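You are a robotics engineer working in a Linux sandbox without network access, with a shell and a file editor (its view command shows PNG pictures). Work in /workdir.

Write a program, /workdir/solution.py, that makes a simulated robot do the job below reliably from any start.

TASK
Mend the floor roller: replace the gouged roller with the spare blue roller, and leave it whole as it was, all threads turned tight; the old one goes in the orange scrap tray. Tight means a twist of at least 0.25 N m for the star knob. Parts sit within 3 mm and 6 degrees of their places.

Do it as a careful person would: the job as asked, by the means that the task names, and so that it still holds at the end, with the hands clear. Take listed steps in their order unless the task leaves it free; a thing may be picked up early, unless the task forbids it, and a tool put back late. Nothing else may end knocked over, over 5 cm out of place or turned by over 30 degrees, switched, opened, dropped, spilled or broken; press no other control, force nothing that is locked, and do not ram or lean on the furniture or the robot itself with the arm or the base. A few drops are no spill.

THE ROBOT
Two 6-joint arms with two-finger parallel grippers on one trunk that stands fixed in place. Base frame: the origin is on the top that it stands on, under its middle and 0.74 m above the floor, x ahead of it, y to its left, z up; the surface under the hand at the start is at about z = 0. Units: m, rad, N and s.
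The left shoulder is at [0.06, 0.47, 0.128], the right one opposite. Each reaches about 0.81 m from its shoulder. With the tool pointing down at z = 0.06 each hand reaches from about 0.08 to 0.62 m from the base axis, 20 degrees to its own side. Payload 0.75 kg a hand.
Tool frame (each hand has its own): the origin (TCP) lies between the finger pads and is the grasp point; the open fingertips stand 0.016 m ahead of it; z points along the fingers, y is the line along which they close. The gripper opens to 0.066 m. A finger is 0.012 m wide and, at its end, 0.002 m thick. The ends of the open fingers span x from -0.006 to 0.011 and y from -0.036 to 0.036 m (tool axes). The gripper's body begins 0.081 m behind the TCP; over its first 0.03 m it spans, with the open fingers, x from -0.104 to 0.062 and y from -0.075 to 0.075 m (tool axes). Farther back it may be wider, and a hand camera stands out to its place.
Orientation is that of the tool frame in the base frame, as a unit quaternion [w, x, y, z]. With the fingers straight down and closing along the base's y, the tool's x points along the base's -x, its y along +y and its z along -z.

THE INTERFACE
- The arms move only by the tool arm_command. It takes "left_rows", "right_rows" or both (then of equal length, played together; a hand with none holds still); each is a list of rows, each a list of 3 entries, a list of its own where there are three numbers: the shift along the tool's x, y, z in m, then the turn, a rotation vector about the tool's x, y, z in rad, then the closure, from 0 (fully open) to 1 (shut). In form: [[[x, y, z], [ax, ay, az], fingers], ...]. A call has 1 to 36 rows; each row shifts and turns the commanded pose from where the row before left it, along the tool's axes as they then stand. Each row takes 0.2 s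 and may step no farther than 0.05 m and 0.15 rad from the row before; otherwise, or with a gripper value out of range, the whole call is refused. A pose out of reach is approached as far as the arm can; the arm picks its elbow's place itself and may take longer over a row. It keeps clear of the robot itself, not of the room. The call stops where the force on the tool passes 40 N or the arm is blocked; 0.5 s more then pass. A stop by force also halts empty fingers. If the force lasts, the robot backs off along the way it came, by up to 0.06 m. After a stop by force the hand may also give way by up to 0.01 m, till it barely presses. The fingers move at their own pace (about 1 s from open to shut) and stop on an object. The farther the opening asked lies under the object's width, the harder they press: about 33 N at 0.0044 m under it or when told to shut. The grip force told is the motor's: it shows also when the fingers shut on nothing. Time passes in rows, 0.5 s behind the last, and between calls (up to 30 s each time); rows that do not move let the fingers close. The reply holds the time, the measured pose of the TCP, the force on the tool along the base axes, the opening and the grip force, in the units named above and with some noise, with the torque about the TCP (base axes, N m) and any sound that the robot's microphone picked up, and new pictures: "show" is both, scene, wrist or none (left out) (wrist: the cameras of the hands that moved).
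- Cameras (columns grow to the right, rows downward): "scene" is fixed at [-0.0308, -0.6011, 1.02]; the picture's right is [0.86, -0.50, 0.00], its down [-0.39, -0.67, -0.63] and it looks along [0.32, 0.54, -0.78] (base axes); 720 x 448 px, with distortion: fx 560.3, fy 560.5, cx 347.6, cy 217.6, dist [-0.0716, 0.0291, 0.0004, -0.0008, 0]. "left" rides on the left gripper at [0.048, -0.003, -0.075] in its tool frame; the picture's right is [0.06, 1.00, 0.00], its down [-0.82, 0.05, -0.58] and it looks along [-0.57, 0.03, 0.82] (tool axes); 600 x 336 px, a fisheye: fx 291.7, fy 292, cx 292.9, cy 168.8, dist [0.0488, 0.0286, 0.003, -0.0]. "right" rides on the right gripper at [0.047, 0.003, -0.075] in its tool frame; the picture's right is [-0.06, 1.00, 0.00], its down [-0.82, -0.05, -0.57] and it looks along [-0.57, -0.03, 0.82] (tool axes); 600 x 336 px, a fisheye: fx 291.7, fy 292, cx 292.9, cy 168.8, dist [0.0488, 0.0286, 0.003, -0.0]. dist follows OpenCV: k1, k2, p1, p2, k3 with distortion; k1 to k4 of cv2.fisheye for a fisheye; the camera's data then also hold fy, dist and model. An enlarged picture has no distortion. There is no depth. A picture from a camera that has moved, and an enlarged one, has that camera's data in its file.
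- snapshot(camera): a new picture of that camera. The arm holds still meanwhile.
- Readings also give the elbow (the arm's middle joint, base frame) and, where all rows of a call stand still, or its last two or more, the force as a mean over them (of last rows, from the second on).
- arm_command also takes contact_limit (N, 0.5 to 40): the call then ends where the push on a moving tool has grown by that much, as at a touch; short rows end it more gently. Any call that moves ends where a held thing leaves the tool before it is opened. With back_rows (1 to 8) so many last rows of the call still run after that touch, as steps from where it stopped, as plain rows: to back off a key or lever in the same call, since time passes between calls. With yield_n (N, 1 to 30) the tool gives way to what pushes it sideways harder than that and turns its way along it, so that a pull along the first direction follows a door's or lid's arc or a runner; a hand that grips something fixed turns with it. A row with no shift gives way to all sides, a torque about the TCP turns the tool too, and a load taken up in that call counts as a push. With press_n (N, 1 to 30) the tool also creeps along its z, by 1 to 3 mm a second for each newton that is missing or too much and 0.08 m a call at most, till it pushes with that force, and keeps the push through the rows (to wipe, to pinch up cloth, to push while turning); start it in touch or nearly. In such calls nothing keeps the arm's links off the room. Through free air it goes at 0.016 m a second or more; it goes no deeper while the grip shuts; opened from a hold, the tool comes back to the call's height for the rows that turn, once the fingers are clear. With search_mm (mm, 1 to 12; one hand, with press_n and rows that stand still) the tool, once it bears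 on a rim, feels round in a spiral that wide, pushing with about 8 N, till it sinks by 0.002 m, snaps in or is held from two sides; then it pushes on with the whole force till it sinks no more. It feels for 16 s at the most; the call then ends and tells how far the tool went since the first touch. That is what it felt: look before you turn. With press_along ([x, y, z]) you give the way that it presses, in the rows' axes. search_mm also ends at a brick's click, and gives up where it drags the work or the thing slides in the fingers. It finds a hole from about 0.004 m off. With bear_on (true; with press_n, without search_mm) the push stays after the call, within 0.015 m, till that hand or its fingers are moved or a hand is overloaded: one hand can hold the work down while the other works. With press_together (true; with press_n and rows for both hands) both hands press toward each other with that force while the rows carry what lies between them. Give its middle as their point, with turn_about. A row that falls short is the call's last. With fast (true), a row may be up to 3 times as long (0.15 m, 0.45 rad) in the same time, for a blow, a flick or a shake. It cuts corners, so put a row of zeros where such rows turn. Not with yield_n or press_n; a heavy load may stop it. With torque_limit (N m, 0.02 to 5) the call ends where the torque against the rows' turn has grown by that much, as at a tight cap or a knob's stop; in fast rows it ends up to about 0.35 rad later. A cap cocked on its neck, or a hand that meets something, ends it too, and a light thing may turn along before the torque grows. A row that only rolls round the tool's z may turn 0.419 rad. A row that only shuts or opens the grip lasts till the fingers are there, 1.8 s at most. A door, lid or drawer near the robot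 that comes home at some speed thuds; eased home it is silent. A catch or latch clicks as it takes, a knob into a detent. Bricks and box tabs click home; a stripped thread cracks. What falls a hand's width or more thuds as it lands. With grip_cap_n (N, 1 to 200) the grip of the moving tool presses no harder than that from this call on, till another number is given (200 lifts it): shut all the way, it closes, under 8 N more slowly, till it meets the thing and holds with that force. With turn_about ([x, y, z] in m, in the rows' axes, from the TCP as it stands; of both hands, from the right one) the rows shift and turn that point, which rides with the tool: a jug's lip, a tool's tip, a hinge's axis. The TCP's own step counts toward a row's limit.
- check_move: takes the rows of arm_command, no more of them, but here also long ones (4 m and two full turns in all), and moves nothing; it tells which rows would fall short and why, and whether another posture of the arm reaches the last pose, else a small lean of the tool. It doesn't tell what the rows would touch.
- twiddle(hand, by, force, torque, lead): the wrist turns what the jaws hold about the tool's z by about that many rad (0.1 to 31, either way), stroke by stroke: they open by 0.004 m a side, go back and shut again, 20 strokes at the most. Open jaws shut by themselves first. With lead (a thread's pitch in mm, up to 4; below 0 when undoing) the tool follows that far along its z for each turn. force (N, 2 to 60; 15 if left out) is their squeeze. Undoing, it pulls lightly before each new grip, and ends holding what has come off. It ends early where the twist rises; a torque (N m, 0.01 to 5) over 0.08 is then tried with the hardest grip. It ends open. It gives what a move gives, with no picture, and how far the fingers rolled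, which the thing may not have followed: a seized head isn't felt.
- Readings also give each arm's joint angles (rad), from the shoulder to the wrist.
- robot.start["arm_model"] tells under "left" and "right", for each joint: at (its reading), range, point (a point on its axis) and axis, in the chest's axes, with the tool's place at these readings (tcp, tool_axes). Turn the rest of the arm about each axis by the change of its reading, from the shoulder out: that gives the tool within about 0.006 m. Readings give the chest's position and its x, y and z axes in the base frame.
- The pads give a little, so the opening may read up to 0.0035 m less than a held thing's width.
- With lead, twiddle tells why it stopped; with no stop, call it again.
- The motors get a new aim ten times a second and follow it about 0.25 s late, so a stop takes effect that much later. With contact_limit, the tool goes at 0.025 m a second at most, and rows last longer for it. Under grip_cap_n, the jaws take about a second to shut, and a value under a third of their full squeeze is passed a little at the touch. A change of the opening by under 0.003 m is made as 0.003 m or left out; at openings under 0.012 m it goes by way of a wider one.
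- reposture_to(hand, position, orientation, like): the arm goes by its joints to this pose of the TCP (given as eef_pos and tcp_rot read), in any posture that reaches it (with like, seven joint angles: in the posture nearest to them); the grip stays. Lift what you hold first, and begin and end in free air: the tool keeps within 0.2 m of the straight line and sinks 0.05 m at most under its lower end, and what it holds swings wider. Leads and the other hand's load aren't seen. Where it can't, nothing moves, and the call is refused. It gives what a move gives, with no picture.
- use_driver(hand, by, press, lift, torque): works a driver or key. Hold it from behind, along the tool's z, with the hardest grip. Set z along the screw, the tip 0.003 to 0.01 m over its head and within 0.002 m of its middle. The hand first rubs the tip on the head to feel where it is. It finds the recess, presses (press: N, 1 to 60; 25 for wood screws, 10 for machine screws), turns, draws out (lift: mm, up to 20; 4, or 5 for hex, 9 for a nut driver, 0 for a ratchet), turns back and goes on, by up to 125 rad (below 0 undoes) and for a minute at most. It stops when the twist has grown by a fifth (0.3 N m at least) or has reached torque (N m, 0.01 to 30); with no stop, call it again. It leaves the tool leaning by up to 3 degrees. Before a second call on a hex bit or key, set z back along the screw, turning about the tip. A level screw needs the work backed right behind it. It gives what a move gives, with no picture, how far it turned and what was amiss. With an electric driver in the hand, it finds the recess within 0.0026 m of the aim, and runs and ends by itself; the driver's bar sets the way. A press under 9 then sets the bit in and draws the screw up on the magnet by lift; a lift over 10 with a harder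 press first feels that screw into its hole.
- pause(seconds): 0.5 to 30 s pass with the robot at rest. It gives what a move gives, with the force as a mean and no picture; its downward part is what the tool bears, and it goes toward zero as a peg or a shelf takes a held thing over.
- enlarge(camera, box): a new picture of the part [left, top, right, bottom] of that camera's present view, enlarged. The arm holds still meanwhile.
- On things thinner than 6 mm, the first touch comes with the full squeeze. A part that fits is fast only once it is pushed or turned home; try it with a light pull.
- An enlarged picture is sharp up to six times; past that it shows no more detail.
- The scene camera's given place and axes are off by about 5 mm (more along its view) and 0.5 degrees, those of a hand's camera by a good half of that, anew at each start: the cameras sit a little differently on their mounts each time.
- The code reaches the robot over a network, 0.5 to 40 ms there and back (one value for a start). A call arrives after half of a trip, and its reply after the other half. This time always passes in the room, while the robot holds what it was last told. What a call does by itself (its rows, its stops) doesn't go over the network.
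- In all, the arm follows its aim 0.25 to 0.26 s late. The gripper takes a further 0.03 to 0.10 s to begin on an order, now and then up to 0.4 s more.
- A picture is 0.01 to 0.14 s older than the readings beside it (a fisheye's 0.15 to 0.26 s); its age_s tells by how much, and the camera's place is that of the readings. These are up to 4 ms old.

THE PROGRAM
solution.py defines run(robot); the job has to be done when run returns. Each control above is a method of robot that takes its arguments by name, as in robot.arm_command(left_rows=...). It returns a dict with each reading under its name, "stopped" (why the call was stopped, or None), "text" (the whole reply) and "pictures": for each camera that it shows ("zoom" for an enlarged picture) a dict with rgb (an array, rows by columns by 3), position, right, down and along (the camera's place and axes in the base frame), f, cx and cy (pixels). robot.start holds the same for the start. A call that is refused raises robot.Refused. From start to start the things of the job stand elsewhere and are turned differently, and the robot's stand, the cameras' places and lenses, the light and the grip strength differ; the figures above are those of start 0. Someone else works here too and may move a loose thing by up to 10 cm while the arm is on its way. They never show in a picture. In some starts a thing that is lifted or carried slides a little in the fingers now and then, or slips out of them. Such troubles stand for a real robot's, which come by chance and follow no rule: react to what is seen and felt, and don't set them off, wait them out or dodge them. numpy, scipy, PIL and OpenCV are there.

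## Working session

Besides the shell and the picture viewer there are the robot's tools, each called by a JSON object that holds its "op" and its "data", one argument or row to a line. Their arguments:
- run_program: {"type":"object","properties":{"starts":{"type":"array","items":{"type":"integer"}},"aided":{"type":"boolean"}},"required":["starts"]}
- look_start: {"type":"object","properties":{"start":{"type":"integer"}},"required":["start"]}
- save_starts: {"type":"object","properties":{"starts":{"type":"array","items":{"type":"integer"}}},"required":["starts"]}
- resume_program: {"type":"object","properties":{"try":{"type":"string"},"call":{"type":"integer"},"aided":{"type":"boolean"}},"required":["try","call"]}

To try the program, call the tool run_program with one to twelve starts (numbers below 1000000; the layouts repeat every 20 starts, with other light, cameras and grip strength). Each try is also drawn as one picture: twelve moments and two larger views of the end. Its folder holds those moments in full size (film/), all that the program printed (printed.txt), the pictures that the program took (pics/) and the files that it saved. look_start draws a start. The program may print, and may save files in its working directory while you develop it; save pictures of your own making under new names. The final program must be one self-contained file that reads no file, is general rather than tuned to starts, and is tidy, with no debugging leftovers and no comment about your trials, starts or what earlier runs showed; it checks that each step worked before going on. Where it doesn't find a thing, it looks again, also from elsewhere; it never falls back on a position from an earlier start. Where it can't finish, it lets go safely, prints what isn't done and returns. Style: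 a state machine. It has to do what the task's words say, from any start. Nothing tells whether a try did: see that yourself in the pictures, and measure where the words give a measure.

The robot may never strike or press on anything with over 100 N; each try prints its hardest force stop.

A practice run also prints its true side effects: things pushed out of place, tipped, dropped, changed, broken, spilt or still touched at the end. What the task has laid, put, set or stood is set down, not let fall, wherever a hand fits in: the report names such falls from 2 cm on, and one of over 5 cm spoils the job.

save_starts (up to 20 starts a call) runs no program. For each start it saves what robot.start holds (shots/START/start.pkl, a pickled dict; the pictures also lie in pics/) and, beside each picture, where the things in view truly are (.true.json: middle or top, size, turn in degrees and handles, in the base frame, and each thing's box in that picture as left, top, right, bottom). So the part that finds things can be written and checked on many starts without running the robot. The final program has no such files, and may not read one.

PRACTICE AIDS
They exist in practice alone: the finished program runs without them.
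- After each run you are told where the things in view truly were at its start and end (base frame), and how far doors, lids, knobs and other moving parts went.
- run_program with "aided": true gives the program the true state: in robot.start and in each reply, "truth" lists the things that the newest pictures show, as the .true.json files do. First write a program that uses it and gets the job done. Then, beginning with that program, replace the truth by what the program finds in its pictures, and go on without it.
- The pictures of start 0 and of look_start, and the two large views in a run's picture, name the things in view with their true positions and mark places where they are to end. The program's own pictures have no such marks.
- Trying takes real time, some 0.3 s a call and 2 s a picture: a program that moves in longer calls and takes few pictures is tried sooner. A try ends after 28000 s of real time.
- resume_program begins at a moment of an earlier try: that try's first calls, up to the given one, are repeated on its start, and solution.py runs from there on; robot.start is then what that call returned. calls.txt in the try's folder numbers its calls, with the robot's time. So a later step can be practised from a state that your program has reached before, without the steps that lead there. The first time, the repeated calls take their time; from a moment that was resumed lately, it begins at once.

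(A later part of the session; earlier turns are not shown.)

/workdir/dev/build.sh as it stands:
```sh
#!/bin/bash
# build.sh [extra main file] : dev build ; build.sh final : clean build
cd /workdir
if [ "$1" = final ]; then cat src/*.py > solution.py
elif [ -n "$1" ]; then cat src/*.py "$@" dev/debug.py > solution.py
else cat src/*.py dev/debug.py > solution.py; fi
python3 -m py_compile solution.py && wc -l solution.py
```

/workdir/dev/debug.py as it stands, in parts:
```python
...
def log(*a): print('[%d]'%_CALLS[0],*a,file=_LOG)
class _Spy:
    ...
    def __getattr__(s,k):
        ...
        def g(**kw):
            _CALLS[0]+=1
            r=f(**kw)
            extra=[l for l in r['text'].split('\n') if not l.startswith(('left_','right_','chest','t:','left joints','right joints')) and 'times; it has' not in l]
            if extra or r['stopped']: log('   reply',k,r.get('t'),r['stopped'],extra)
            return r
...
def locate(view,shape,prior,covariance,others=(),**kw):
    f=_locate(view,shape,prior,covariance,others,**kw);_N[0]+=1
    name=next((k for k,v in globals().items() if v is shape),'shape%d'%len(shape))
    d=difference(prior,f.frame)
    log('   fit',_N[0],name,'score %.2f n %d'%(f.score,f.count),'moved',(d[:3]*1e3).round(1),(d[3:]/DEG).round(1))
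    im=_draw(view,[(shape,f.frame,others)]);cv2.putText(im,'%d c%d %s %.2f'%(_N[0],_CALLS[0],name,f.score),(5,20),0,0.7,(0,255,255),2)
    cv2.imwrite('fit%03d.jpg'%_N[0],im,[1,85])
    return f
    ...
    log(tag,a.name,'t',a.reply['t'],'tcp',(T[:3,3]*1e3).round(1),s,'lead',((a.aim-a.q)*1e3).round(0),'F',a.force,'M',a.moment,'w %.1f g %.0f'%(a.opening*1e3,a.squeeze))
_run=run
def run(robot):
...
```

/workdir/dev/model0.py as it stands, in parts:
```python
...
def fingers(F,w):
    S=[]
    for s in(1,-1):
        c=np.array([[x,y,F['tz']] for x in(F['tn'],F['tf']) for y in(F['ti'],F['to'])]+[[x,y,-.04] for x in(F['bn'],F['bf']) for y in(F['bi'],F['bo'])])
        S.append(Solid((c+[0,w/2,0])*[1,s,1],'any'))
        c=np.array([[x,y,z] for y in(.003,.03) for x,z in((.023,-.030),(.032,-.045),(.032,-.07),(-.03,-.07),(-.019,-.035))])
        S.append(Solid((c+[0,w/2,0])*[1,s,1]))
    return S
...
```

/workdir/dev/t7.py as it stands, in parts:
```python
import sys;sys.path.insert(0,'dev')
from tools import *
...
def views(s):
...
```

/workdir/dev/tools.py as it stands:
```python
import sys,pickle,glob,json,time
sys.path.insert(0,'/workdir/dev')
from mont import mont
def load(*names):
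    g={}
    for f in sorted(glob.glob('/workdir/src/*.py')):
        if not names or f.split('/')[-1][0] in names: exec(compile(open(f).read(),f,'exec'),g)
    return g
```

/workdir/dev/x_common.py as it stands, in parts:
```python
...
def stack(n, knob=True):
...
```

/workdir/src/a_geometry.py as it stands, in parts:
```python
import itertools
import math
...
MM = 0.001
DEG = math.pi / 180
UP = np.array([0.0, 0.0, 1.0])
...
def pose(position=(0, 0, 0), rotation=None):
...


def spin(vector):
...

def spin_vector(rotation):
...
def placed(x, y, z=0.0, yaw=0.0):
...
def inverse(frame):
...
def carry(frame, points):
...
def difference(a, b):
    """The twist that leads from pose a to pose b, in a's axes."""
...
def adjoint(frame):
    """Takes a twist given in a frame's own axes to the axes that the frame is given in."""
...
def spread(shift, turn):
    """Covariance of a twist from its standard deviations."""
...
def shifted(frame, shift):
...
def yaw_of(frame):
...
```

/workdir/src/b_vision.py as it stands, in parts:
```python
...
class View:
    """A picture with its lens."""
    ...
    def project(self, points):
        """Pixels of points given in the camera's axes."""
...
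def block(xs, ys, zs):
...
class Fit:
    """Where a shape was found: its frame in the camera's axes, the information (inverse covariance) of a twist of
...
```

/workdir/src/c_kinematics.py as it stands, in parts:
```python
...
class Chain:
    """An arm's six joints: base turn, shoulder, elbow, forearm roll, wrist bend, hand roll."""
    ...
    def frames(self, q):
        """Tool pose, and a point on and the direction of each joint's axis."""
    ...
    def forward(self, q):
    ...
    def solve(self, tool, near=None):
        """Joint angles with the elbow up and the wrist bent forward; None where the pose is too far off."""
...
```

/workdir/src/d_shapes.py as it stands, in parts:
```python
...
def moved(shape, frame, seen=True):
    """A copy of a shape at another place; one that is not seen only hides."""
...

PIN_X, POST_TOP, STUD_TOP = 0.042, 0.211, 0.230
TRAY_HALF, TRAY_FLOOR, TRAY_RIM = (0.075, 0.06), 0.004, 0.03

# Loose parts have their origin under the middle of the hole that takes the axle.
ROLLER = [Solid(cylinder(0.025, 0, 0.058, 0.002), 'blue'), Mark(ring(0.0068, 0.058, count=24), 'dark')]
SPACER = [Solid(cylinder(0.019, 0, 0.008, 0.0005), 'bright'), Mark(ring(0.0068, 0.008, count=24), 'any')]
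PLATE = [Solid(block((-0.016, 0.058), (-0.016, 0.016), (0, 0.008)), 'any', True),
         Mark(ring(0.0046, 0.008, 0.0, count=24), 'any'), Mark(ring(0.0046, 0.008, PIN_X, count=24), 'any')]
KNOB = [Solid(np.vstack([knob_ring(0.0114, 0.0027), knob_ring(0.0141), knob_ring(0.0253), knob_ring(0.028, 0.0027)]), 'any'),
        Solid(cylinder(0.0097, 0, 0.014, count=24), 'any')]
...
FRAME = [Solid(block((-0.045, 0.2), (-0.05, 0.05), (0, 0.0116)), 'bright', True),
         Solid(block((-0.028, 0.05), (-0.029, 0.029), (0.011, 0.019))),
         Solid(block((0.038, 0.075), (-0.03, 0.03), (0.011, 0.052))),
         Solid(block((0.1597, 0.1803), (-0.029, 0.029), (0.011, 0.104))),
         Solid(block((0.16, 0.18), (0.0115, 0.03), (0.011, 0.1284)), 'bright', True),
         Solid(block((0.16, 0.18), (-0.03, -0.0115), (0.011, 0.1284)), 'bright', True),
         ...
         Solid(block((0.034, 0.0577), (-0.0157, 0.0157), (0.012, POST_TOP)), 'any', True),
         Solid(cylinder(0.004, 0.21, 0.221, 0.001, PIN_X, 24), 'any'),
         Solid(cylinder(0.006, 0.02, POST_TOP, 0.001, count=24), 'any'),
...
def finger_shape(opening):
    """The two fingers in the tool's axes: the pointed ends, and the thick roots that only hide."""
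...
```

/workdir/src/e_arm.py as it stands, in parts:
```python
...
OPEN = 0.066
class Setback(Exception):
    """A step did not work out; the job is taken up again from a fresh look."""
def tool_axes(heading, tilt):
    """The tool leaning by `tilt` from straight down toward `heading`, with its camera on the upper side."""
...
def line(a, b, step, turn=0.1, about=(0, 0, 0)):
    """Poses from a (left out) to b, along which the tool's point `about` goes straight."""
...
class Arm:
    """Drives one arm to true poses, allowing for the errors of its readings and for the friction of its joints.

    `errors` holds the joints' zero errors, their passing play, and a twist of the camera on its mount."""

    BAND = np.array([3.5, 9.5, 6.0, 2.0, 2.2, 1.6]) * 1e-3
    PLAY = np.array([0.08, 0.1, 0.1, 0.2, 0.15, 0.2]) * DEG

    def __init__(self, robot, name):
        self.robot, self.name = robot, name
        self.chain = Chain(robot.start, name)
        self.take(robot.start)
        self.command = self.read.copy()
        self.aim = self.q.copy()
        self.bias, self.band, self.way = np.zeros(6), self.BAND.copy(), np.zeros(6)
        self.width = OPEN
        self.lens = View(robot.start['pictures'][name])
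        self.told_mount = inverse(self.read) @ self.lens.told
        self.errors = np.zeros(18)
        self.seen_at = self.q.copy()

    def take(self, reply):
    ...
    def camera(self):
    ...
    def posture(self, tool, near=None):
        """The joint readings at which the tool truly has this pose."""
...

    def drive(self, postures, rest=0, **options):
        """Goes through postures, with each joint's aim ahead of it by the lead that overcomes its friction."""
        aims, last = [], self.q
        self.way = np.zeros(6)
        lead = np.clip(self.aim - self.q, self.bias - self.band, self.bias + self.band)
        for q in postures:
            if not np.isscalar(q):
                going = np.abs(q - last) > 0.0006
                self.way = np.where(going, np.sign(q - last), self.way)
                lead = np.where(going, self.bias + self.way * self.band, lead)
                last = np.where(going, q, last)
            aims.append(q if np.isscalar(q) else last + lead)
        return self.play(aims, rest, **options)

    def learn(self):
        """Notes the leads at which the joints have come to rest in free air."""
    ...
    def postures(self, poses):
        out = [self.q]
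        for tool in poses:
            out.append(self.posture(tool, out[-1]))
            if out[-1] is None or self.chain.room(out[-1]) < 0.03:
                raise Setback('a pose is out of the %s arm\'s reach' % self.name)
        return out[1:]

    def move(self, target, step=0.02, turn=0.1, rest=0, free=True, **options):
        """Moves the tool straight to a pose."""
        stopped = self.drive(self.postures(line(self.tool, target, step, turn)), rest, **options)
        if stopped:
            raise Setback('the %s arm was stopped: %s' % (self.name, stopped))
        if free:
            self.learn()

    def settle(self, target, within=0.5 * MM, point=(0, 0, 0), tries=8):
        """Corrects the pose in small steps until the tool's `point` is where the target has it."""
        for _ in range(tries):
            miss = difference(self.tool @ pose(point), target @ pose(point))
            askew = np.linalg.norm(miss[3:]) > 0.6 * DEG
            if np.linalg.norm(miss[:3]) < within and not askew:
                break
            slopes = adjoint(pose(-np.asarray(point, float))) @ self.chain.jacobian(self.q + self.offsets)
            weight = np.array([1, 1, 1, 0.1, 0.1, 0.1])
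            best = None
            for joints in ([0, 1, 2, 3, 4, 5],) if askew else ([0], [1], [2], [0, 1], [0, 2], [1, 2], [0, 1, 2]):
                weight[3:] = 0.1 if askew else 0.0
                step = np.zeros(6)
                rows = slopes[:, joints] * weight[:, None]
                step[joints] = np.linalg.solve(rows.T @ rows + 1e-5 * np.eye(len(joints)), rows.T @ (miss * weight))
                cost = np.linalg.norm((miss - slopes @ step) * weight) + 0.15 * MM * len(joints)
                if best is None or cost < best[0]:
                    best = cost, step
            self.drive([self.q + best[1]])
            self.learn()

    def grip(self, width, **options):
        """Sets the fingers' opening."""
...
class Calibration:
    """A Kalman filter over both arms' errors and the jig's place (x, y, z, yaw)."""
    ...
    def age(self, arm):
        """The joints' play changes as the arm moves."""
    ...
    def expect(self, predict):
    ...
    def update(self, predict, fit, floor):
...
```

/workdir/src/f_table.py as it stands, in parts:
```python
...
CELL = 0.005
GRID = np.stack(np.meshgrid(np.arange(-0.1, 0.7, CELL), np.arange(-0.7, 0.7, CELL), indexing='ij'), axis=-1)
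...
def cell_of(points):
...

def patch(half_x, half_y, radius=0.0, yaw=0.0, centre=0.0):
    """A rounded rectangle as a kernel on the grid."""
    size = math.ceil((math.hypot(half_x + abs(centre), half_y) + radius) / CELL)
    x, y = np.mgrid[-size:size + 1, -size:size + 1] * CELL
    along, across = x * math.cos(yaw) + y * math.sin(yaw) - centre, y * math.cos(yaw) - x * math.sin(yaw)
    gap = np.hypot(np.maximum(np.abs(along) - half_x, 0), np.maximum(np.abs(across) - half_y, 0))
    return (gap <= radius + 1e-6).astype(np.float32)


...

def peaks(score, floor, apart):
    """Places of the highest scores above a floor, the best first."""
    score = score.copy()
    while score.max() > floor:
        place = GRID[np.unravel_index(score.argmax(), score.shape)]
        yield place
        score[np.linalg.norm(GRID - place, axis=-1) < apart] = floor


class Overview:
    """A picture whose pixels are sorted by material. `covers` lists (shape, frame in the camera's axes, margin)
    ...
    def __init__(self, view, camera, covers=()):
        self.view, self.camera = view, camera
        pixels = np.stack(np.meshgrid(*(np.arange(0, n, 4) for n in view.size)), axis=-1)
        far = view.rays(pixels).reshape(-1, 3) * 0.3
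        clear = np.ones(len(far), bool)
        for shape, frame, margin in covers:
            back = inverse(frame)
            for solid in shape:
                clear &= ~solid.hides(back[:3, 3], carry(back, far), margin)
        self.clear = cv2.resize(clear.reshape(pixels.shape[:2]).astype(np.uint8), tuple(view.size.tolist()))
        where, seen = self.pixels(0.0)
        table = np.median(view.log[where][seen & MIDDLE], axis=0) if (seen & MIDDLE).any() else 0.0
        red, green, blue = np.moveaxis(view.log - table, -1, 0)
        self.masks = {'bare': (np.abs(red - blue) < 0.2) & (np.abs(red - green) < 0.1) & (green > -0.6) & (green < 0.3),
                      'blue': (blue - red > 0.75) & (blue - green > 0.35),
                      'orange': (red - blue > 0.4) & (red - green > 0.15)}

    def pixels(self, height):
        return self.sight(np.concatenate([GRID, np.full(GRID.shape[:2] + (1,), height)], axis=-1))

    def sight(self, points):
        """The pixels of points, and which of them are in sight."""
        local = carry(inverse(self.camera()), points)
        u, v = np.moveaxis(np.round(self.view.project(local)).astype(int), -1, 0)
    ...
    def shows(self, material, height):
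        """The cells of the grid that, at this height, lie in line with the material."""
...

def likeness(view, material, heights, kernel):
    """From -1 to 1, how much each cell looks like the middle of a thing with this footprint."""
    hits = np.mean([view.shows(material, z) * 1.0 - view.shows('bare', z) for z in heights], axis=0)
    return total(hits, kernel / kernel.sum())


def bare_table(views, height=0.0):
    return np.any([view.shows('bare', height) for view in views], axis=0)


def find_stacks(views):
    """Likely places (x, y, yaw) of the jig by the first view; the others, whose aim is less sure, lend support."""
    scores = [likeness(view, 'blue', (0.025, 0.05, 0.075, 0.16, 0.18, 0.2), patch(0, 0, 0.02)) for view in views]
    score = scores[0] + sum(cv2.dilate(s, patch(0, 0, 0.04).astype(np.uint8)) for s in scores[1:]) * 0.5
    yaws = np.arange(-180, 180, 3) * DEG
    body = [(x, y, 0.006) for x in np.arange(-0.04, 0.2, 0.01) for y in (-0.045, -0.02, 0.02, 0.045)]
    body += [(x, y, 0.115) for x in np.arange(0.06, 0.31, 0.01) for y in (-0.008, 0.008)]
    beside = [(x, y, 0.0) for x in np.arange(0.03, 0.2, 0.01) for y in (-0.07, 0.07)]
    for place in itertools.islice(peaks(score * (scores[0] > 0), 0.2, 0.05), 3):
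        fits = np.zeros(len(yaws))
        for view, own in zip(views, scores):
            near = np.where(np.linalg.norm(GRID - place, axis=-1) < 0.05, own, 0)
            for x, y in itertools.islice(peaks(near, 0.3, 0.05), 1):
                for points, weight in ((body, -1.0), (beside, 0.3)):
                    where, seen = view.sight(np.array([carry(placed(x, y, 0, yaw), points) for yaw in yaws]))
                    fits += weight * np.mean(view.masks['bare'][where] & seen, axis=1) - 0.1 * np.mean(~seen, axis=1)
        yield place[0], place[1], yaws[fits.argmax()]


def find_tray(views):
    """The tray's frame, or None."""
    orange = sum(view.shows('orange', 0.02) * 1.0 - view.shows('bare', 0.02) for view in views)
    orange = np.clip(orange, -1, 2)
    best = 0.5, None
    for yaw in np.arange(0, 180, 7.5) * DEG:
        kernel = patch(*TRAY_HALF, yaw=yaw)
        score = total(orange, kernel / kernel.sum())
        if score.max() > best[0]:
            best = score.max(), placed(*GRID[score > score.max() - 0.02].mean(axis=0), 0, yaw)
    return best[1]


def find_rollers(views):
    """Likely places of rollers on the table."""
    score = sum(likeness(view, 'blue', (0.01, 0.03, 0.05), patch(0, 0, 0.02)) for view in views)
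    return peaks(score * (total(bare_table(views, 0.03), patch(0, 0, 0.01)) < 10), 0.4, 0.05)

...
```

View /workdir/pics/z.png

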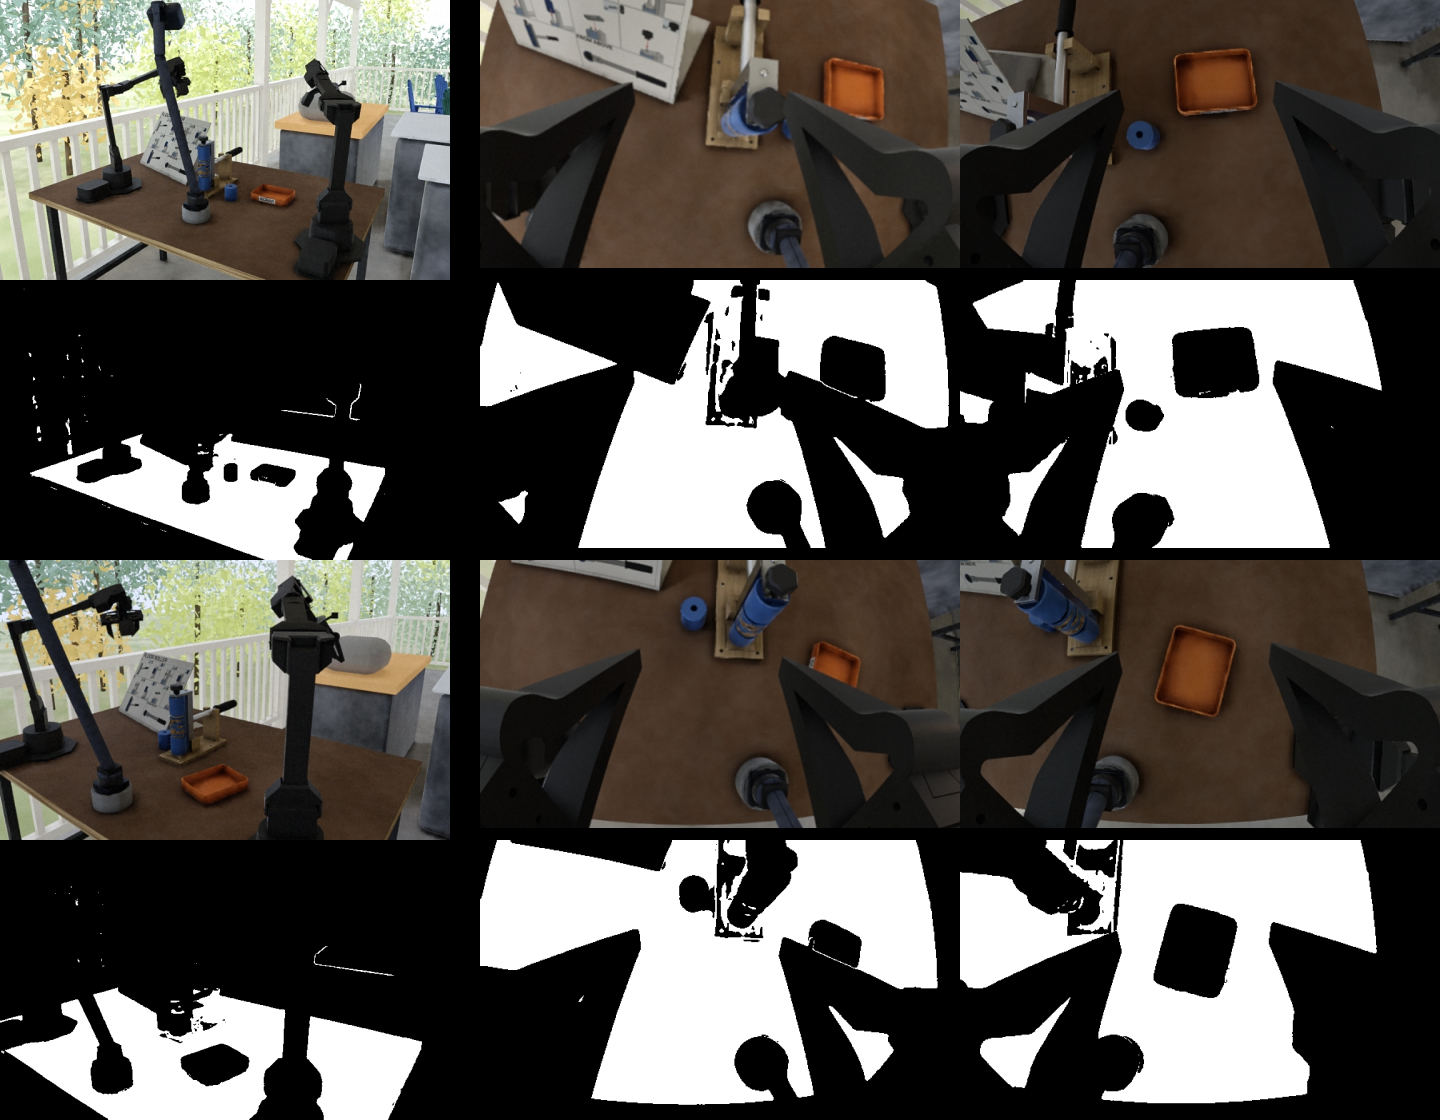

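```bash
cd /workdir && python3 - <<'E'
s=open('src/f_table.py').read()
s=s[:s.index("def likeness(")]
s=s.replace("""                      'orange': (red - blue > 0.4) & (red - green > 0.15)}
""","""                      'orange': (red - blue > 0.4) & (red - green > 0.15)}
        self.masks['other'] = ~(self.masks['bare'] | self.masks['blue'] | self.masks['orange'])
""")
s=s.replace('''        return self.sight(np.concatenate([GRID, np.full(GRID.shape[:2] + (1,), height)], axis=-1))

    def sight(self, points):
        """The pixels of points, and which of them are in sight."""
''','''        """The pixels of the grid's cells at a height, and which of them are in sight."""
        points = np.concatenate([GRID, np.full(GRID.shape[:2] + (1,), height)], axis=-1)
''')
a=s.index("def patch(");b=s.index("def peaks(")
s=s[:a]+'''def footprint(outline, frame, margin=0.0, cells=GRID):
    """The cells under an outline: a rounded rectangle, given as least x, greatest x, half width and radius."""
    x, y = np.moveaxis((cells - frame[:2, 3]) @ spin(UP * yaw_of(frame))[:2, :2], -1, 0)
    low, high, half, radius = outline
    return np.hypot(x - np.clip(x, low, high), y - np.clip(y, -half, half)) <= radius + margin + 1e-6


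def stamp(outline, yaw=0.0, margin=0.0):
    return footprint(outline, placed(0, 0, 0, yaw), margin, np.moveaxis(np.mgrid[-22:23, -22:23], 0, -1) * CELL)


def mean_under(layer, kernel):
    return cv2.filter2D(layer.astype(np.float32), -1, (kernel / kernel.sum()).astype(np.float32),
                        borderType=cv2.BORDER_CONSTANT)


'''+s[b:]
s+='''def bare_table(views, height=0.0):
    return np.any([view.shows('bare', height) for view in views], axis=0)


def stack_likeness(view):
    """From -1 to 1, how much each cell looks like the foot of the column of rollers."""
    heights = (0.025, 0.05, 0.075, 0.16, 0.18, 0.2)
    return mean_under(np.mean([view.shows('blue', z) * 1.0 - view.shows('bare', z) for z in heights], axis=0),
                      stamp((0, 0, 0, 0.02)))


def find_stacks(views):
    """Likely places of the column of rollers, by views whose aim may be off by some centimetres."""
    scores = [stack_likeness(view) for view in views]
    slack = stamp((0, 0, 0, 0.03)).astype(np.uint8)
    return list(peaks(sum(cv2.dilate(score, slack) + 0.2 * score for score in scores), 0.3, 0.07))[:3]


def find_tray(views):
    """The tray's frame, or None."""
    orange = np.clip(sum(view.shows('orange', 0.02) * 1.0 - view.shows('bare', 0.02) for view in views), -1, 1)
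    best = 0.35, None
    for yaw in np.arange(0, 180, 7.5) * DEG:
        score = mean_under(orange, stamp(TRAY, yaw))
        if score.max() > best[0]:
            best = score.max(), placed(*GRID[score > score.max() - 0.02].mean(axis=0), 0, yaw)
    return best[1]


def find_loose(views, kind, free):
    """Likely frames of a loose part that stands on one of the `free` cells, the likeliest first."""
    material = 'blue' if kind.shape is ROLLER else 'other'
    shown = [view.shows(material, kind.height * 0.6) for view in views]
    belied = sum(view.shows('bare', kind.height * 0.6) * 0.3 for view in views)
    yaws = np.arange(0, 180, 15) * DEG if kind.shape is PLATE else [0.0]
    scores = []
    for yaw in yaws:
        inner = stamp(kind.outline, yaw)
        around = stamp(kind.outline, yaw, 0.035) & ~stamp(kind.outline, yaw, 0.02)
        scores.append(sum(np.maximum(mean_under(s, inner) - 1.5 * mean_under(s, around), 0) for s in shown)
                      - mean_under(belied, inner))
    return [placed(*place, 0, yaws[np.argmax([score[cell_of(place)] for score in scores])])
            for place in itertools.islice(peaks(np.max(scores, axis=0) * free, 0.3, 0.05), 4)]


def relief(views):
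    """How high each cell may be built up: to the first height at which some view sees the bare table past it."""
    heights, closed = np.zeros(GRID.shape[:2]), np.ones(GRID.shape[:2], bool)
    for z in np.arange(0, 0.26, 0.03):
        closed &= ~bare_table(views, z)
        heights[closed] = z + 0.03
    return cv2.morphologyEx(heights, cv2.MORPH_OPEN, np.ones((3, 3), np.uint8))
'''
open('src/f_table.py','w').write(s)
s=open('src/d_shapes.py').read()
s=s.replace("TRAY_HALF, TRAY_FLOOR, TRAY_RIM = (0.075, 0.06), 0.004, 0.03\n","TRAY, TRAY_FLOOR, TRAY_RIM = (-0.075, 0.075, 0.06, 0.0), 0.004, 0.03\n")
open('src/d_shapes.py','w').write(s)
s=open('src/e_arm.py').read()
s=s.replace("    PLAY = np.array","    SAG = np.array([0.0, -11.0, -7.0, 0.0, -3.0, 0.0]) * 1e-3\n    PLAY = np.array")
s=s.replace("self.bias, self.band, self.way = np.zeros(6),","self.bias, self.band, self.way = self.SAG.copy(),")
s=s.replace('''    def drive(self, postures''','''    def reposture(self, q):
        """Goes to a posture by the robot's own means, which leaves the commanded pose exactly known."""
        aim = q + self.bias
        command = self.chain.forward(aim)
        x, y, z, w = Rotation.from_matrix(command[:3, :3]).as_quat()
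        self.take(self.robot.reposture_to(hand=self.name, position=command[:3, 3].tolist(), orientation=[w, x, y, z],
                                          like=np.insert(aim, 2, 0).tolist()))
        self.aim, self.command = (self.q.copy(), self.read.copy()) if self.reply['stopped'] else (aim, command)

    def drive(self, postures''')
s=s.replace('''        out = [self.q]
        for tool in poses:
            out.append(self.posture(tool, out[-1]))
            if out[-1] is None or self.chain.room(out[-1]) < 0.03:
                raise Setback('a pose is out of the %s arm\\'s reach' % self.name)
        return out[1:]
''','''        """Postures for tool poses; finger openings among them are passed on."""
        out, last = [], self.q
        for item in poses:
            if not np.isscalar(item):
                item = last = self.posture(item, last)
                if last is None or self.chain.room(last) < 0.02:
                    raise Setback('a pose is out of the %s arm\\'s reach' % self.name)
            out.append(item)
        return out

    def follow(self, postures, rest=0, free=True, **options):
        """Drives through postures where nothing should stop the arm."""
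        stopped = self.drive(postures, rest, **options)
        if stopped:
            raise Setback('the %s arm was stopped: %s' % (self.name, stopped))
        if free:
            self.learn()
''')
s=s.replace('''        stopped = self.drive(self.postures(line(self.tool, target, step, turn)), rest, **options)
        if stopped:
            raise Setback('the %s arm was stopped: %s' % (self.name, stopped))
        if free:
            self.learn()
''','''        self.follow(self.postures(line(self.tool, target, step, turn)), rest, free, **options)
''')
s=s.replace("within=0.5 * MM, point=(0, 0, 0), tries=8","within=1.1 * MM, point=(0, 0, 0), tries=3")
s=s.replace("""            self.drive([self.q + best[1]])
            self.learn()
""","""            self.follow([self.q + best[1]])
""")
open('src/e_arm.py','w').write(s)
E
cat > src/g_parts.py <<'E'


# ---------------------------------------------------------------- the loose parts

def grasp_pose(tilt, tool_point, part_point):
    """The tool's pose in a part's frame. It leans along the part's x, with the camera on its upper side where the
    tilt is positive and on its lower side where it is negative."""
    return pose(part_point, tool_axes(0 if tilt > 0 else math.pi, tilt)) @ pose(-np.asarray(tool_point, float))


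def turns(count):
    return [placed(0, 0, 0, 2 * math.pi * k / count) for k in range(count)]


@dataclasses.dataclass(eq=False)
class Kind:
    shape: list
    height: float
    outline: tuple    # seen from above, as `footprint` takes it
    width: float      # between the fingers
    opening: float    # of the fingers on their way to it
    grasp: np.ndarray
    turns: list       # frames, in its own, that give the same body
    leeway: float     # how far the hand's heading may be from the handle's while the part is on the axle
    rims: tuple       # heights at which it may catch on its way down the axle

    @property
    def middle(self):
        return np.array([(self.outline[0] + self.outline[1]) / 2, 0, self.height / 2])

    @property
    def radius(self):
        return math.hypot((self.outline[1] - self.outline[0]) / 2 + self.outline[3], self.outline[2])


ROLLERS = Kind(ROLLER, 0.058, (0, 0, 0, 0.025), 0.05, OPEN, grasp_pose(50 * DEG, (0.003, 0, 0.008), (0, 0, 0.045)),
               turns(36), 31 * DEG, (STUD_TOP, POST_TOP))
SPACERS = Kind(SPACER, 0.008, (0, 0, 0, 0.019), 0.038, 0.046, grasp_pose(-20 * DEG, (0.0055, 0, 0.016), (0, 0, 0.0023)),
               turns(36), 21 * DEG, (STUD_TOP, POST_TOP))
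PLATES = Kind(PLATE, 0.008, (-0.016, 0.058, 0.016, 0), 0.032, 0.046,
              grasp_pose(30 * DEG, (-0.0011, 0, 0.016), (0.02, 0, 0.0015)),
              [np.eye(4), placed(PIN_X, 0, 0, math.pi)], 10 * DEG, (STUD_TOP, PIN_TOP))
KNOBS = Kind(KNOB, 0.028, (0, 0, 0, 0.02), 0.038, 0.05, grasp_pose(-15 * DEG, (0, 0, 0), (0, 0, 0.0225)),
             turns(6), math.pi, ())


@dataclasses.dataclass(eq=False)
class Part:
    name: str
    kind: Kind
    seat: float                 # the height of its underside on the axle
    where: str = 'axle'         # or 'table', 'tray', 'hand', 'unknown'
    frame: np.ndarray = None    # where it stands, when off the axle
    doubt: float = 0.012        # how far it may be from that frame
E
sed -i 's/^import itertools/import dataclasses\nimport itertools/' src/a_geometry.py
sed -i 's/^PIN_X, POST_TOP, STUD_TOP = 0.042, 0.211, 0.230/PIN_X, POST_TOP, PIN_TOP, STUD_TOP = 0.042, 0.211, 0.221, 0.230/; s/cylinder(0.004, 0.21, 0.221, 0.001, PIN_X, 24)/cylinder(0.004, 0.21, PIN_TOP, 0.001, PIN_X, 24)/' src/d_shapes.py
cat > src/h_room.py <<'E'


# ---------------------------------------------------------------- keeping clear

def hand_balls(width):
    """Balls (x, y, z, radius) in the tool's axes that fill out the hand."""
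    finger = [(0.004, 0.003, 0.008, 0.008), (0.001, 0.008, -0.012, 0.015), (0, 0.016, -0.04, 0.024), (0, 0.02, -0.065, 0.03)]
    balls = [(x, side * (width / 2 + y), z, radius) for x, y, z, radius in finger for side in (1, -1)]
    balls += [(0, y, -0.1, 0.03) for y in (-0.055, 0, 0.055)]
    return np.array(balls + [(0.048, 0, -0.082, 0.022), (-0.085, 0, -0.1, 0.028), (0, 0, -0.135, 0.045)])


def load_balls(kind, hold):
    """The same for a part held at `hold` in the tool's axes."""
    low, high, half, radius = kind.outline
    size = max(half, radius)
    points = [(x, 0, z) for x in (low + half, high - half) for z in (min(size, kind.height) / 2, kind.height / 2)]
    return np.column_stack([carry(hold, points), np.full(len(points), size * 1.1)])


def arm_balls(arm, q, balls):
    """The hand's balls and those of the forearm in the base frame."""
    tool, points, _ = arm.chain.frames(q + arm.offsets)
    forearm = [np.append(points[3] + (points[2] - points[3]) * s, 0.042) for s in (0, 0.2, 0.4)]
    return np.vstack([np.column_stack([carry(tool, balls[:, :3]), balls[:, 3]]), forearm])


class Obstacles:
    """Distances to what stands on the table, from a map of heights."""

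    LEVELS = np.arange(0.01, 0.4, 0.01)

    def __init__(self, heights):
        self.away = CELL * np.stack([cv2.distanceTransform((heights < z - 0.005).astype(np.uint8), cv2.DIST_L2, 5)
                                     for z in self.LEVELS], axis=-1)

    def gap(self, balls):
        above = np.maximum(balls[:, 2:3] - self.LEVELS, 0)
        return float((np.hypot(self.away[cell_of(balls)], above).min(axis=1) - balls[:, 3]).min())


def strain(arm, poses, balls, obstacles):
    """How awkward it is for an arm to work through these tool poses; infinite where it cannot."""
    worst = 0.0
    for tool in poses:
        q = arm.posture(tool)
        room = -1 if q is None else arm.chain.room(q)
        if room < 0.05:
            return math.inf
        crowding = max(0.035 - obstacles.gap(arm_balls(arm, q, balls)), 0) / 0.015
        worst = max(worst, (max(0.35 - room, 0) / 0.2) ** 2 + crowding ** 3 + 0.1 * q[3] ** 2)
    return worst


def sweep(a, b):
    """Postures from a (left out) to b, with all joints turning evenly."""
    count = max(1, math.ceil(np.max(np.abs(b - a) / [0.07, 0.07, 0.08, 0.12, 0.12, 0.12])))
    return [a + (b - a) * s for s in np.arange(1, count + 1) / count]


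def climb(arm, tool, height):
    """Postures from a pose straight up to a height, as far as they are in reach."""
    out = []
    for step in [tool] + line(tool, shifted(tool, UP * max(height - tool[2, 3], 0)), 0.025):
        q = arm.posture(step)
        if q is None or arm.chain.room(q) < (0.08 if out else 0.02):
            break
        if not out or np.abs(q - out[-1]).max() > 1e-4:
            out.append(q)
    return out


def route(arm, target, balls, obstacles):
    """Postures that lead straight up, over whatever is in the way, and straight down to the target."""
    best = -math.inf, None
    for height in np.arange(0.0, 0.43, 0.03):
        up, down = climb(arm, arm.tool, height) or [arm.q], climb(arm, target, height)
        if not down:
            raise Setback('a pose is out of the %s arm\'s reach' % arm.name)
        across = sweep(up[-1], down[-1])
        clouds = np.vstack([arm_balls(arm, q, balls) for q in [up[-1]] + across])
        gap = min(obstacles.gap(clouds), (clouds[:, 2] - clouds[:, 3]).min())
        if gap > best[0] + 0.002:
            best = gap, up[1:] + up[-1:] * (len(up) > 1) + across + down[::-1] * (len(down) > 1)
        if gap > 0.025:
            break
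    if best[0] < 0:
        raise Setback('the %s arm has no clear way' % arm.name)
    return best[1]
E
cat > /tmp/a.py <<'E'
import sys;sys.path.insert(0,'/workdir/dev')
from t7 import *
st=pickle.load(open('shots/0/start.pkl','rb'))
c=Chain(st,'left');print(c.upper,c.fore,c.hand,c.limits.T)
for p,h,t in (((.15,.17,.37),0,45),((.17,.17,.37),-10,45),((.22,.32,.37),-15,45),((.22,.32,.37),-5,40),((.3,.47,.34),180,0),((.3,.47,.37),180,-10),((.25,.47,.37),60,35),((.25,.08,.35),-20,42),((.25,.03,.35),-20,42),((.1,.03,.35),-20,42),((.26,-.05,.33),-40,42)):
    q=c.solve(pose(p,tool_axes(h*DEG,t*DEG)));print(p,h,t,q,None if q is None else round(c.room(q),2))
for k in range(20):
    s=pickle.load(open('shots/%d/start.pkl'%k,'rb'))
    for n in ('left','right'):
        if abs(s[n+'_eef_pos'][1])<.45: print(k,n,s[n+'_eef_pos'],s[n+'_joint angles'])
E
python3 /tmp/a.py
```

```text
0.3059108039935824 0.2999757823558429 0.19971126658253402 [[-3.054 -1.815  0.035 -3.054 -1.833 -3.054]
 [ 3.054  1.222  3.107  3.054  2.199  3.054]]
(0.15, 0.17, 0.37) 0 45 [ 1.74  -0.149  1.458 -0.819  1.873 -1.642] 0.33
(0.17, 0.17, 0.37) -10 45 [ 1.676 -0.238  1.548 -0.792  1.707 -1.805] 0.49
(0.22, 0.32, 0.37) -15 45 [ 1.366 -0.741  1.895 -0.683  1.566 -2.186] 0.63
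(0.22, 0.32, 0.37) -5 40 [ 1.343 -0.645  1.807 -0.663  1.693 -2.068] 0.51
(0.3, 0.47, 0.34) 180 0 [-0.    -0.326  1.528 -0.     1.94  -0.   ] 0.26
(0.3, 0.47, 0.37) 180 -10 [-0.    -0.396  1.486  0.     1.877 -0.   ] 0.32
(0.25, 0.47, 0.37) 60 35 [ 0.641 -0.562  1.722 -0.667  1.97  -1.724] 0.23
(0.25, 0.08, 0.35) -20 42 [ 1.386 -0.004  1.339 -0.623  1.412 -2.13 ] 0.79
(0.25, 0.03, 0.35) -20 42 [ 1.409  0.179  1.103 -0.627  1.469 -2.144] 0.73
(0.1, 0.03, 0.35) -20 42 [ 1.785  0.194  1.081 -0.732  1.701 -1.869] 0.5
(0.26, -0.05, 0.33) -40 42 [ 1.35   0.348  0.924 -0.438  1.277 -2.492] 0.56
1 left [0.2826, 0.2137, 0.3726] [0.857, 0.075, 0.0, 0.972, 0.0, 2.107, 0.853]
2 left [0.2524, 0.141, 0.3723] [1.042, 0.271, 0.0, 0.695, 0.0, 2.192, 1.038]
3 right [0.2502, -0.1447, 0.3725] [1.042, 0.246, 0.0, 0.731, 0.0, 2.178, 1.038]
4 right [0.2799, -0.2162, 0.3725] [0.857, 0.061, 0.0, 0.991, 0.0, 2.101, 0.855]
6 right [0.2517, -0.1419, 0.3724] [1.042, 0.262, 0.0, 0.707, 0.002, 2.185, 1.038]
8 right [0.2829, -0.2124, 0.3728] [0.857, 0.08, 0.0, 0.965, 0.0, 2.11, 0.855]
9 left [0.2538, 0.139, 0.3715] [1.04, 0.279, 0.0, 0.684, 0.0, 2.192, 1.038]
10 left [0.2826, 0.2134, 0.3728] [0.855, 0.077, 0.0, 0.97, 0.0, 2.108, 0.855]
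11 right [0.3073, -0.1751, 0.3716] [0.873, 0.283, 0.0, 0.677, 0.0, 2.192, 0.869]
12 left [0.2482, 0.1489, 0.3723] [1.04, 0.223, 0.0, 0.768, 0.0, 2.168, 1.037]
14 left [0.2505, 0.1445, 0.3728] [1.04, 0.25, 0.0, 0.726, 0.0, 2.18, 1.038]
15 left [0.2529, 0.1411, 0.3725] [1.04, 0.271, 0.0, 0.695, 0.0, 2.192, 1.037]
16 left [0.2917, 0.2008, 0.3724] [0.86, 0.143, 0.0, 0.881, 0.0, 2.131, 0.857]
17 left [0.2536, 0.1393, 0.3721] [1.04, 0.272, 0.0, 0.693, 0.0, 2.183, 1.038]
18 right [0.2762, -0.2213, 0.373] [0.855, 0.038, 0.0, 1.021, 0.0, 2.098, 0.852]
19 left [0.2478, 0.1494, 0.3727] [1.042, 0.22, 0.0, 0.771, 0.0, 2.166, 1.037]
```

```bash
cd /workdir && cat > src/i_place.py <<'E'


# ---------------------------------------------------------------- what is known of the workplace

# Outlines and heights, in the jig's frame, of its board, the axle with its rollers, the post and the handle.
JIG_BLOCKS = [((-0.045, 0.2, 0.05, 0), 0.02), ((0, 0, 0, 0.025), 0.23), ((0.03, 0.06, 0.02, 0), 0.225),
              ((0.035, 0.315, 0.03, 0), 0.135)]
MAST_BLOCKS = [((0, 0, 0, 0.045), 0.09), ((-0.06, -0.01, 0, 0.022), 0.39)]
JIG_EXTENT = np.vstack([block((-0.045, 0.2), (-0.05, 0.05), (0,)), block((-0.025, 0.058), (-0.025, 0.025), (STUD_TOP,))])
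FOUND = 0.4    # the least share of an outline that lies on edges where the thing is truly there


class Workplace:
    """The arms, the parts and the table, with the looks that keep the knowledge of them up to date."""

    def __init__(self, robot):
        self.robot = robot
        self.arms = [Arm(robot, 'left'), Arm(robot, 'right')]
        self.calibration = Calibration(self.arms)
        self.knob = Part('star knob', KNOBS, 0.219)
        self.plate = Part('side plate', PLATES, POST_TOP)
        self.roller = Part('outer roller', ROLLERS, 0.152)
        self.spacer = Part('spacer', SPACERS, 0.144)
        self.gouged = Part('gouged roller', ROLLERS, 0.086)
        self.spare = Part('spare roller', ROLLERS, 0.086, 'unknown')
        self.parts = [self.knob, self.plate, self.roller, self.spacer, self.gouged, self.spare]
        for part in self.parts:
            part.frame = placed(0, 0, part.seat)
        self.tray = None
        self.jig_found = False
        self.foreign = np.full(GRID.shape[:2], 0.27)
        self.bare = np.zeros(GRID.shape[:2], bool)

    @property
    def jig(self):
        return self.calibration.jig

    def absolute(self, where, frame):
        """Frames on the axle are kept in the jig's axes, all others in the base frame."""
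        return self.jig @ frame if where == 'axle' else frame

    def spot(self, part):
        return self.absolute(part.where, part.frame)

    def blocks(self, without=()):
        """Outline, frame and height of each known thing on the table."""
        out = [(outline, np.eye(4), top) for outline, top in MAST_BLOCKS]
        if self.jig_found and 'axle' not in without:
            out += [(outline, self.jig, top) for outline, top in JIG_BLOCKS]
            out += [(KNOBS.outline, self.jig, self.knob.frame[2, 3] + KNOBS.height)] * (self.knob.where == 'axle')
        if self.tray is not None and 'tray' not in without:
            out.append((TRAY, self.tray, TRAY_RIM))
        return out + [(part.kind.outline, part.frame, part.kind.height + 0.004) for part in self.parts
                      if part.where in ('table', 'tray') and part not in without]

    def taken(self, margin, without=()):
        return np.any([footprint(outline, frame, margin) for outline, frame, _ in self.blocks(without)], axis=0)

    def obstacles(self, without=()):
        heights = self.foreign.copy()
        for outline, frame, top in self.blocks(without):
            heights = np.maximum(heights, footprint(outline, frame, CELL / 2) * top)
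        return Obstacles(heights)

    def chart(self, views):
        """Notes where the table is bare, and the heights of what is none of the known things."""
        self.bare = bare_table(views)
        self.foreign = relief(views) * ~self.taken(0.03)

    # ------------------------------------------------------------ pictures

    def covers(self, arm, load=True):
        """What rides with a hand's camera and may hide things from it."""
        back = inverse(arm.mount)
        out = [(finger_shape(arm.opening), back, 1 * MM)]
        return out + [(arm.load.kind.shape, back @ arm.hold, 1.5 * MM)] if arm.load and load else out

    def overview(self, arm=None):
        """A wide picture from a hand, or else from the scene camera."""
        name = arm.name if arm else 'scene'
        view = View(self.robot.snapshot(camera=name)['pictures'][name])
        if not arm:
            return Overview(view, lambda: view.told)
        q = arm.q.copy()
        return Overview(view, lambda: arm.chain.forward(q + arm.errors[:6]) @ arm.mount,
                        [(shape, frame, 4 * MM) for shape, frame, _ in self.covers(arm)])

    def close_up(self, arm, points, margin=25):
        pixels = arm.lens.project(carry(inverse(arm.camera), points))
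        low = np.clip(pixels.min(axis=0) - margin, 0, arm.lens.size - 60)
        high = np.clip(pixels.max(axis=0) + margin, low + 60, arm.lens.size)
        return View(self.robot.enlarge(camera=arm.name, box=[int(v) for v in (*low, *high)])['pictures']['zoom'])

    def assembly(self, without=None):
        """The roller's frame with the parts that are on its axle."""
        return FRAME + [solid for part in self.parts if part.where == 'axle' and part is not without
                        for solid in moved(part.kind.shape, part.frame, part is not self.knob)]

    # ------------------------------------------------------------ looks

    def sight_fingers(self, arm):
        """Finds where the camera sits on its hand."""
        shape = finger_shape(arm.opening)
        tips = np.vstack([shape[0].corners[:4], shape[2].corners[:4], [-0.015, 0, -0.02]])
        view = self.close_up(arm, carry(arm.tool, tips))
        frame, covariance = self.calibration.expect(lambda: inverse(arm.mount))
        fit = locate(view, shape, frame, 2 * covariance + spread(0.3 * MM, 0.05 * DEG))
        if fit.score > FOUND:
            self.calibration.update(lambda: inverse(arm.mount), fit, spread(0.2 * MM, 0.1 * DEG))
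        return fit.score > FOUND

    def fit_jig(self, arm, view, without=None):
        frame, covariance = self.calibration.expect(lambda: inverse(arm.camera) @ self.jig)
        return locate(view, self.assembly(without), frame, 2 * covariance + spread(1 * MM, 0.2 * DEG), self.covers(arm))

    def adopt_jig(self, arm, fit):
        at_top = adjoint(pose((0, 0, 0.2)))
        self.calibration.update(lambda: inverse(arm.camera) @ self.jig, fit, at_top @ spread(0.15 * MM, 0.05 * DEG) @ at_top.T)

    def sight_jig(self, arm, without=None):
        """Renews the arm's calibration by the jig; gives the picture, or None where the jig does not show in it."""
        self.calibration.age(arm)
        view = self.close_up(arm, carry(self.jig, JIG_EXTENT), 12)
        fit = self.fit_jig(arm, view, without)
        if fit.score < FOUND:
            return None
        self.adopt_jig(arm, fit)
        return view

    def discover_jig(self, arm, place):
        """Looks for the jig near a place, whichever way its handle points."""
        self.calibration.place[:2] = place
        view, best = self.close_up(arm, carry(placed(*place), block((-0.2, 0.2), (-0.2, 0.2), (0,)))), (Fit(None), 0.0)
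        for yaw in sorted(np.arange(-175, 180, 25) * DEG, key=abs):
            self.calibration.place[3] = yaw
            best = max(best, (self.fit_jig(arm, view), yaw), key=lambda pair: pair[0].score)
            if best[0].score > 0.55:
                break
        self.jig_found = best[0].score > 0.45
        if self.jig_found:
            self.calibration.place[3] = best[1]
            self.adopt_jig(arm, best[0])

    def sight_part(self, arm, part, frame, covariance, view=None):
        """The frame of a part that is expected near `frame`, or None."""
        reach = 2 * math.sqrt(covariance[0, 0])
        extent = np.vstack([solid.corners for solid in part.kind.shape])
        view = view or self.close_up(arm, np.vstack([carry(frame, extent + shift)
                                                     for shift in block((-reach, reach), (-reach, reach), (0,))]))
        back = inverse(arm.camera)
        others = self.covers(arm, part is not arm.load) + [(self.assembly(part), back @ self.jig, -0.3 * MM)]
        fit = locate(view, part.kind.shape, back @ frame, covariance, others)
        return arm.camera @ fit.frame if fit.score > FOUND else None

    def sight_standing(self, arm, part, frame, doubt):
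        """The same for a part that stands on the table or in the tray."""
        yaw = {PLATES: min(3 * DEG + 15 * doubt, 12 * DEG), KNOBS: min(4 * DEG + 25 * doubt, 20 * DEG)}.get(part.kind, 1e-4)
        found = self.sight_part(arm, part, frame, spread([doubt, doubt, 0.5 * MM + 0.3 * doubt], [0.7 * DEG, 0.7 * DEG, yaw]))
        return None if found is None else placed(*found[:3, 3], yaw_of(found))

    def sight_seated(self, arm, part, view=None):
        """The frame in the jig's axes of a part on the axle, or None."""
        lifted, yaw = (3 * MM, 15 * DEG) if part is self.knob else (1 * MM, 0.5 * DEG)
        found = self.sight_part(arm, part, self.jig @ part.frame, spread([1 * MM, 1 * MM, lifted], [DEG, DEG, yaw]), view)
        return None if found is None else inverse(self.jig) @ found

    def sight_load(self, arm):
        """Renews how the part in the hand lies between the fingers."""
        kind = arm.load.kind
        pinch = adjoint(pose(carry(kind.grasp, (0, 0, 0.012))))
        yaw = {PLATES: 1 * DEG, KNOBS: 5 * DEG}.get(kind, 1e-4)
        found = self.sight_part(arm, arm.load, arm.tool @ arm.hold,
                                pinch @ spread([3 * MM, 0.7 * MM, 3 * MM], [0.7 * DEG, 4 * DEG, yaw]) @ pinch.T)
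        if found is not None:
            arm.hold = inverse(arm.tool) @ found
        return found is not None
E
cat > src/j_job.py <<'E'


# ---------------------------------------------------------------- the job

PITCH, STROKE = 1.25 * MM, 120 * DEG
THREAD_TOP = 0.2267           # the knob's underside where its thread begins to bite
CLEAR = STUD_TOP + 0.012      # a part's underside when it is clear of the axle
TIGHT = 0.4                   # the twist (N m) at which the knob is left
TRIES = 6                     # setbacks allowed for each step

# Places of the tool, with heading and tilt, for the left arm; the right arm's are their mirror images.
REST = (0.3, 0.47, 0.36, 180, -10)
LOOKOUTS = [(0.22, 0.32, 0.37, -15, 45), (0.17, 0.17, 0.37, -10, 45)]
MORE_LOOKOUTS = [(0.33, 0.2, 0.37, -25, 45), (0.12, 0.24, 0.37, -20, 30)]


def station(arm, x, y, z, heading, tilt, origin=(0, 0)):
    side = arm.chain.side
    return pose((origin[0] + x, origin[1] + side * y, z), tool_axes(side * heading * DEG, tilt * DEG))


class Job:
    """A state machine: each state is a method that does one step, checks it, and gives the next state."""

    def __init__(self, robot):
        self.robot = robot
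        self.site = site = Workplace(robot)
        self.moves = [(site.knob, 'table'), (site.plate, 'table'), (site.roller, 'table'), (site.spacer, 'table'),
                      (site.gouged, 'tray'), (site.spare, 'axle'), (site.spacer, 'axle'), (site.roller, 'axle'),
                      (site.plate, 'axle'), (site.knob, 'axle')]
        self.arm = site.arms[1]
        self.target = None
        self.surveyed = False
        self.setbacks = 0

    @property
    def part(self):
        return self.moves[0][0]

    @property
    def goal(self):
        return self.moves[0][1]

    def run(self, state):
        while state:
            try:
                state = state()
            except (Setback, self.robot.Refused) as trouble:
                print('Setback in %s: %s' % (state.__name__, trouble))
                self.setbacks += 1
                state = self.recover if self.setbacks <= TRIES else self.give_up if state != self.give_up else None

    # ------------------------------------------------------------ getting about

    def travel(self, target, rest=2):
        arm = self.arm
        balls = hand_balls(arm.opening)
        if arm.load:
            balls = np.vstack([balls, load_balls(arm.load.kind, arm.hold)])
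        arm.follow(route(arm, target, balls, self.site.obstacles()), rest)

    def retire(self):
        self.travel(station(self.arm, *REST), 0)

    def use(self, arm):
        """One arm works at a time; the other waits over its own base."""
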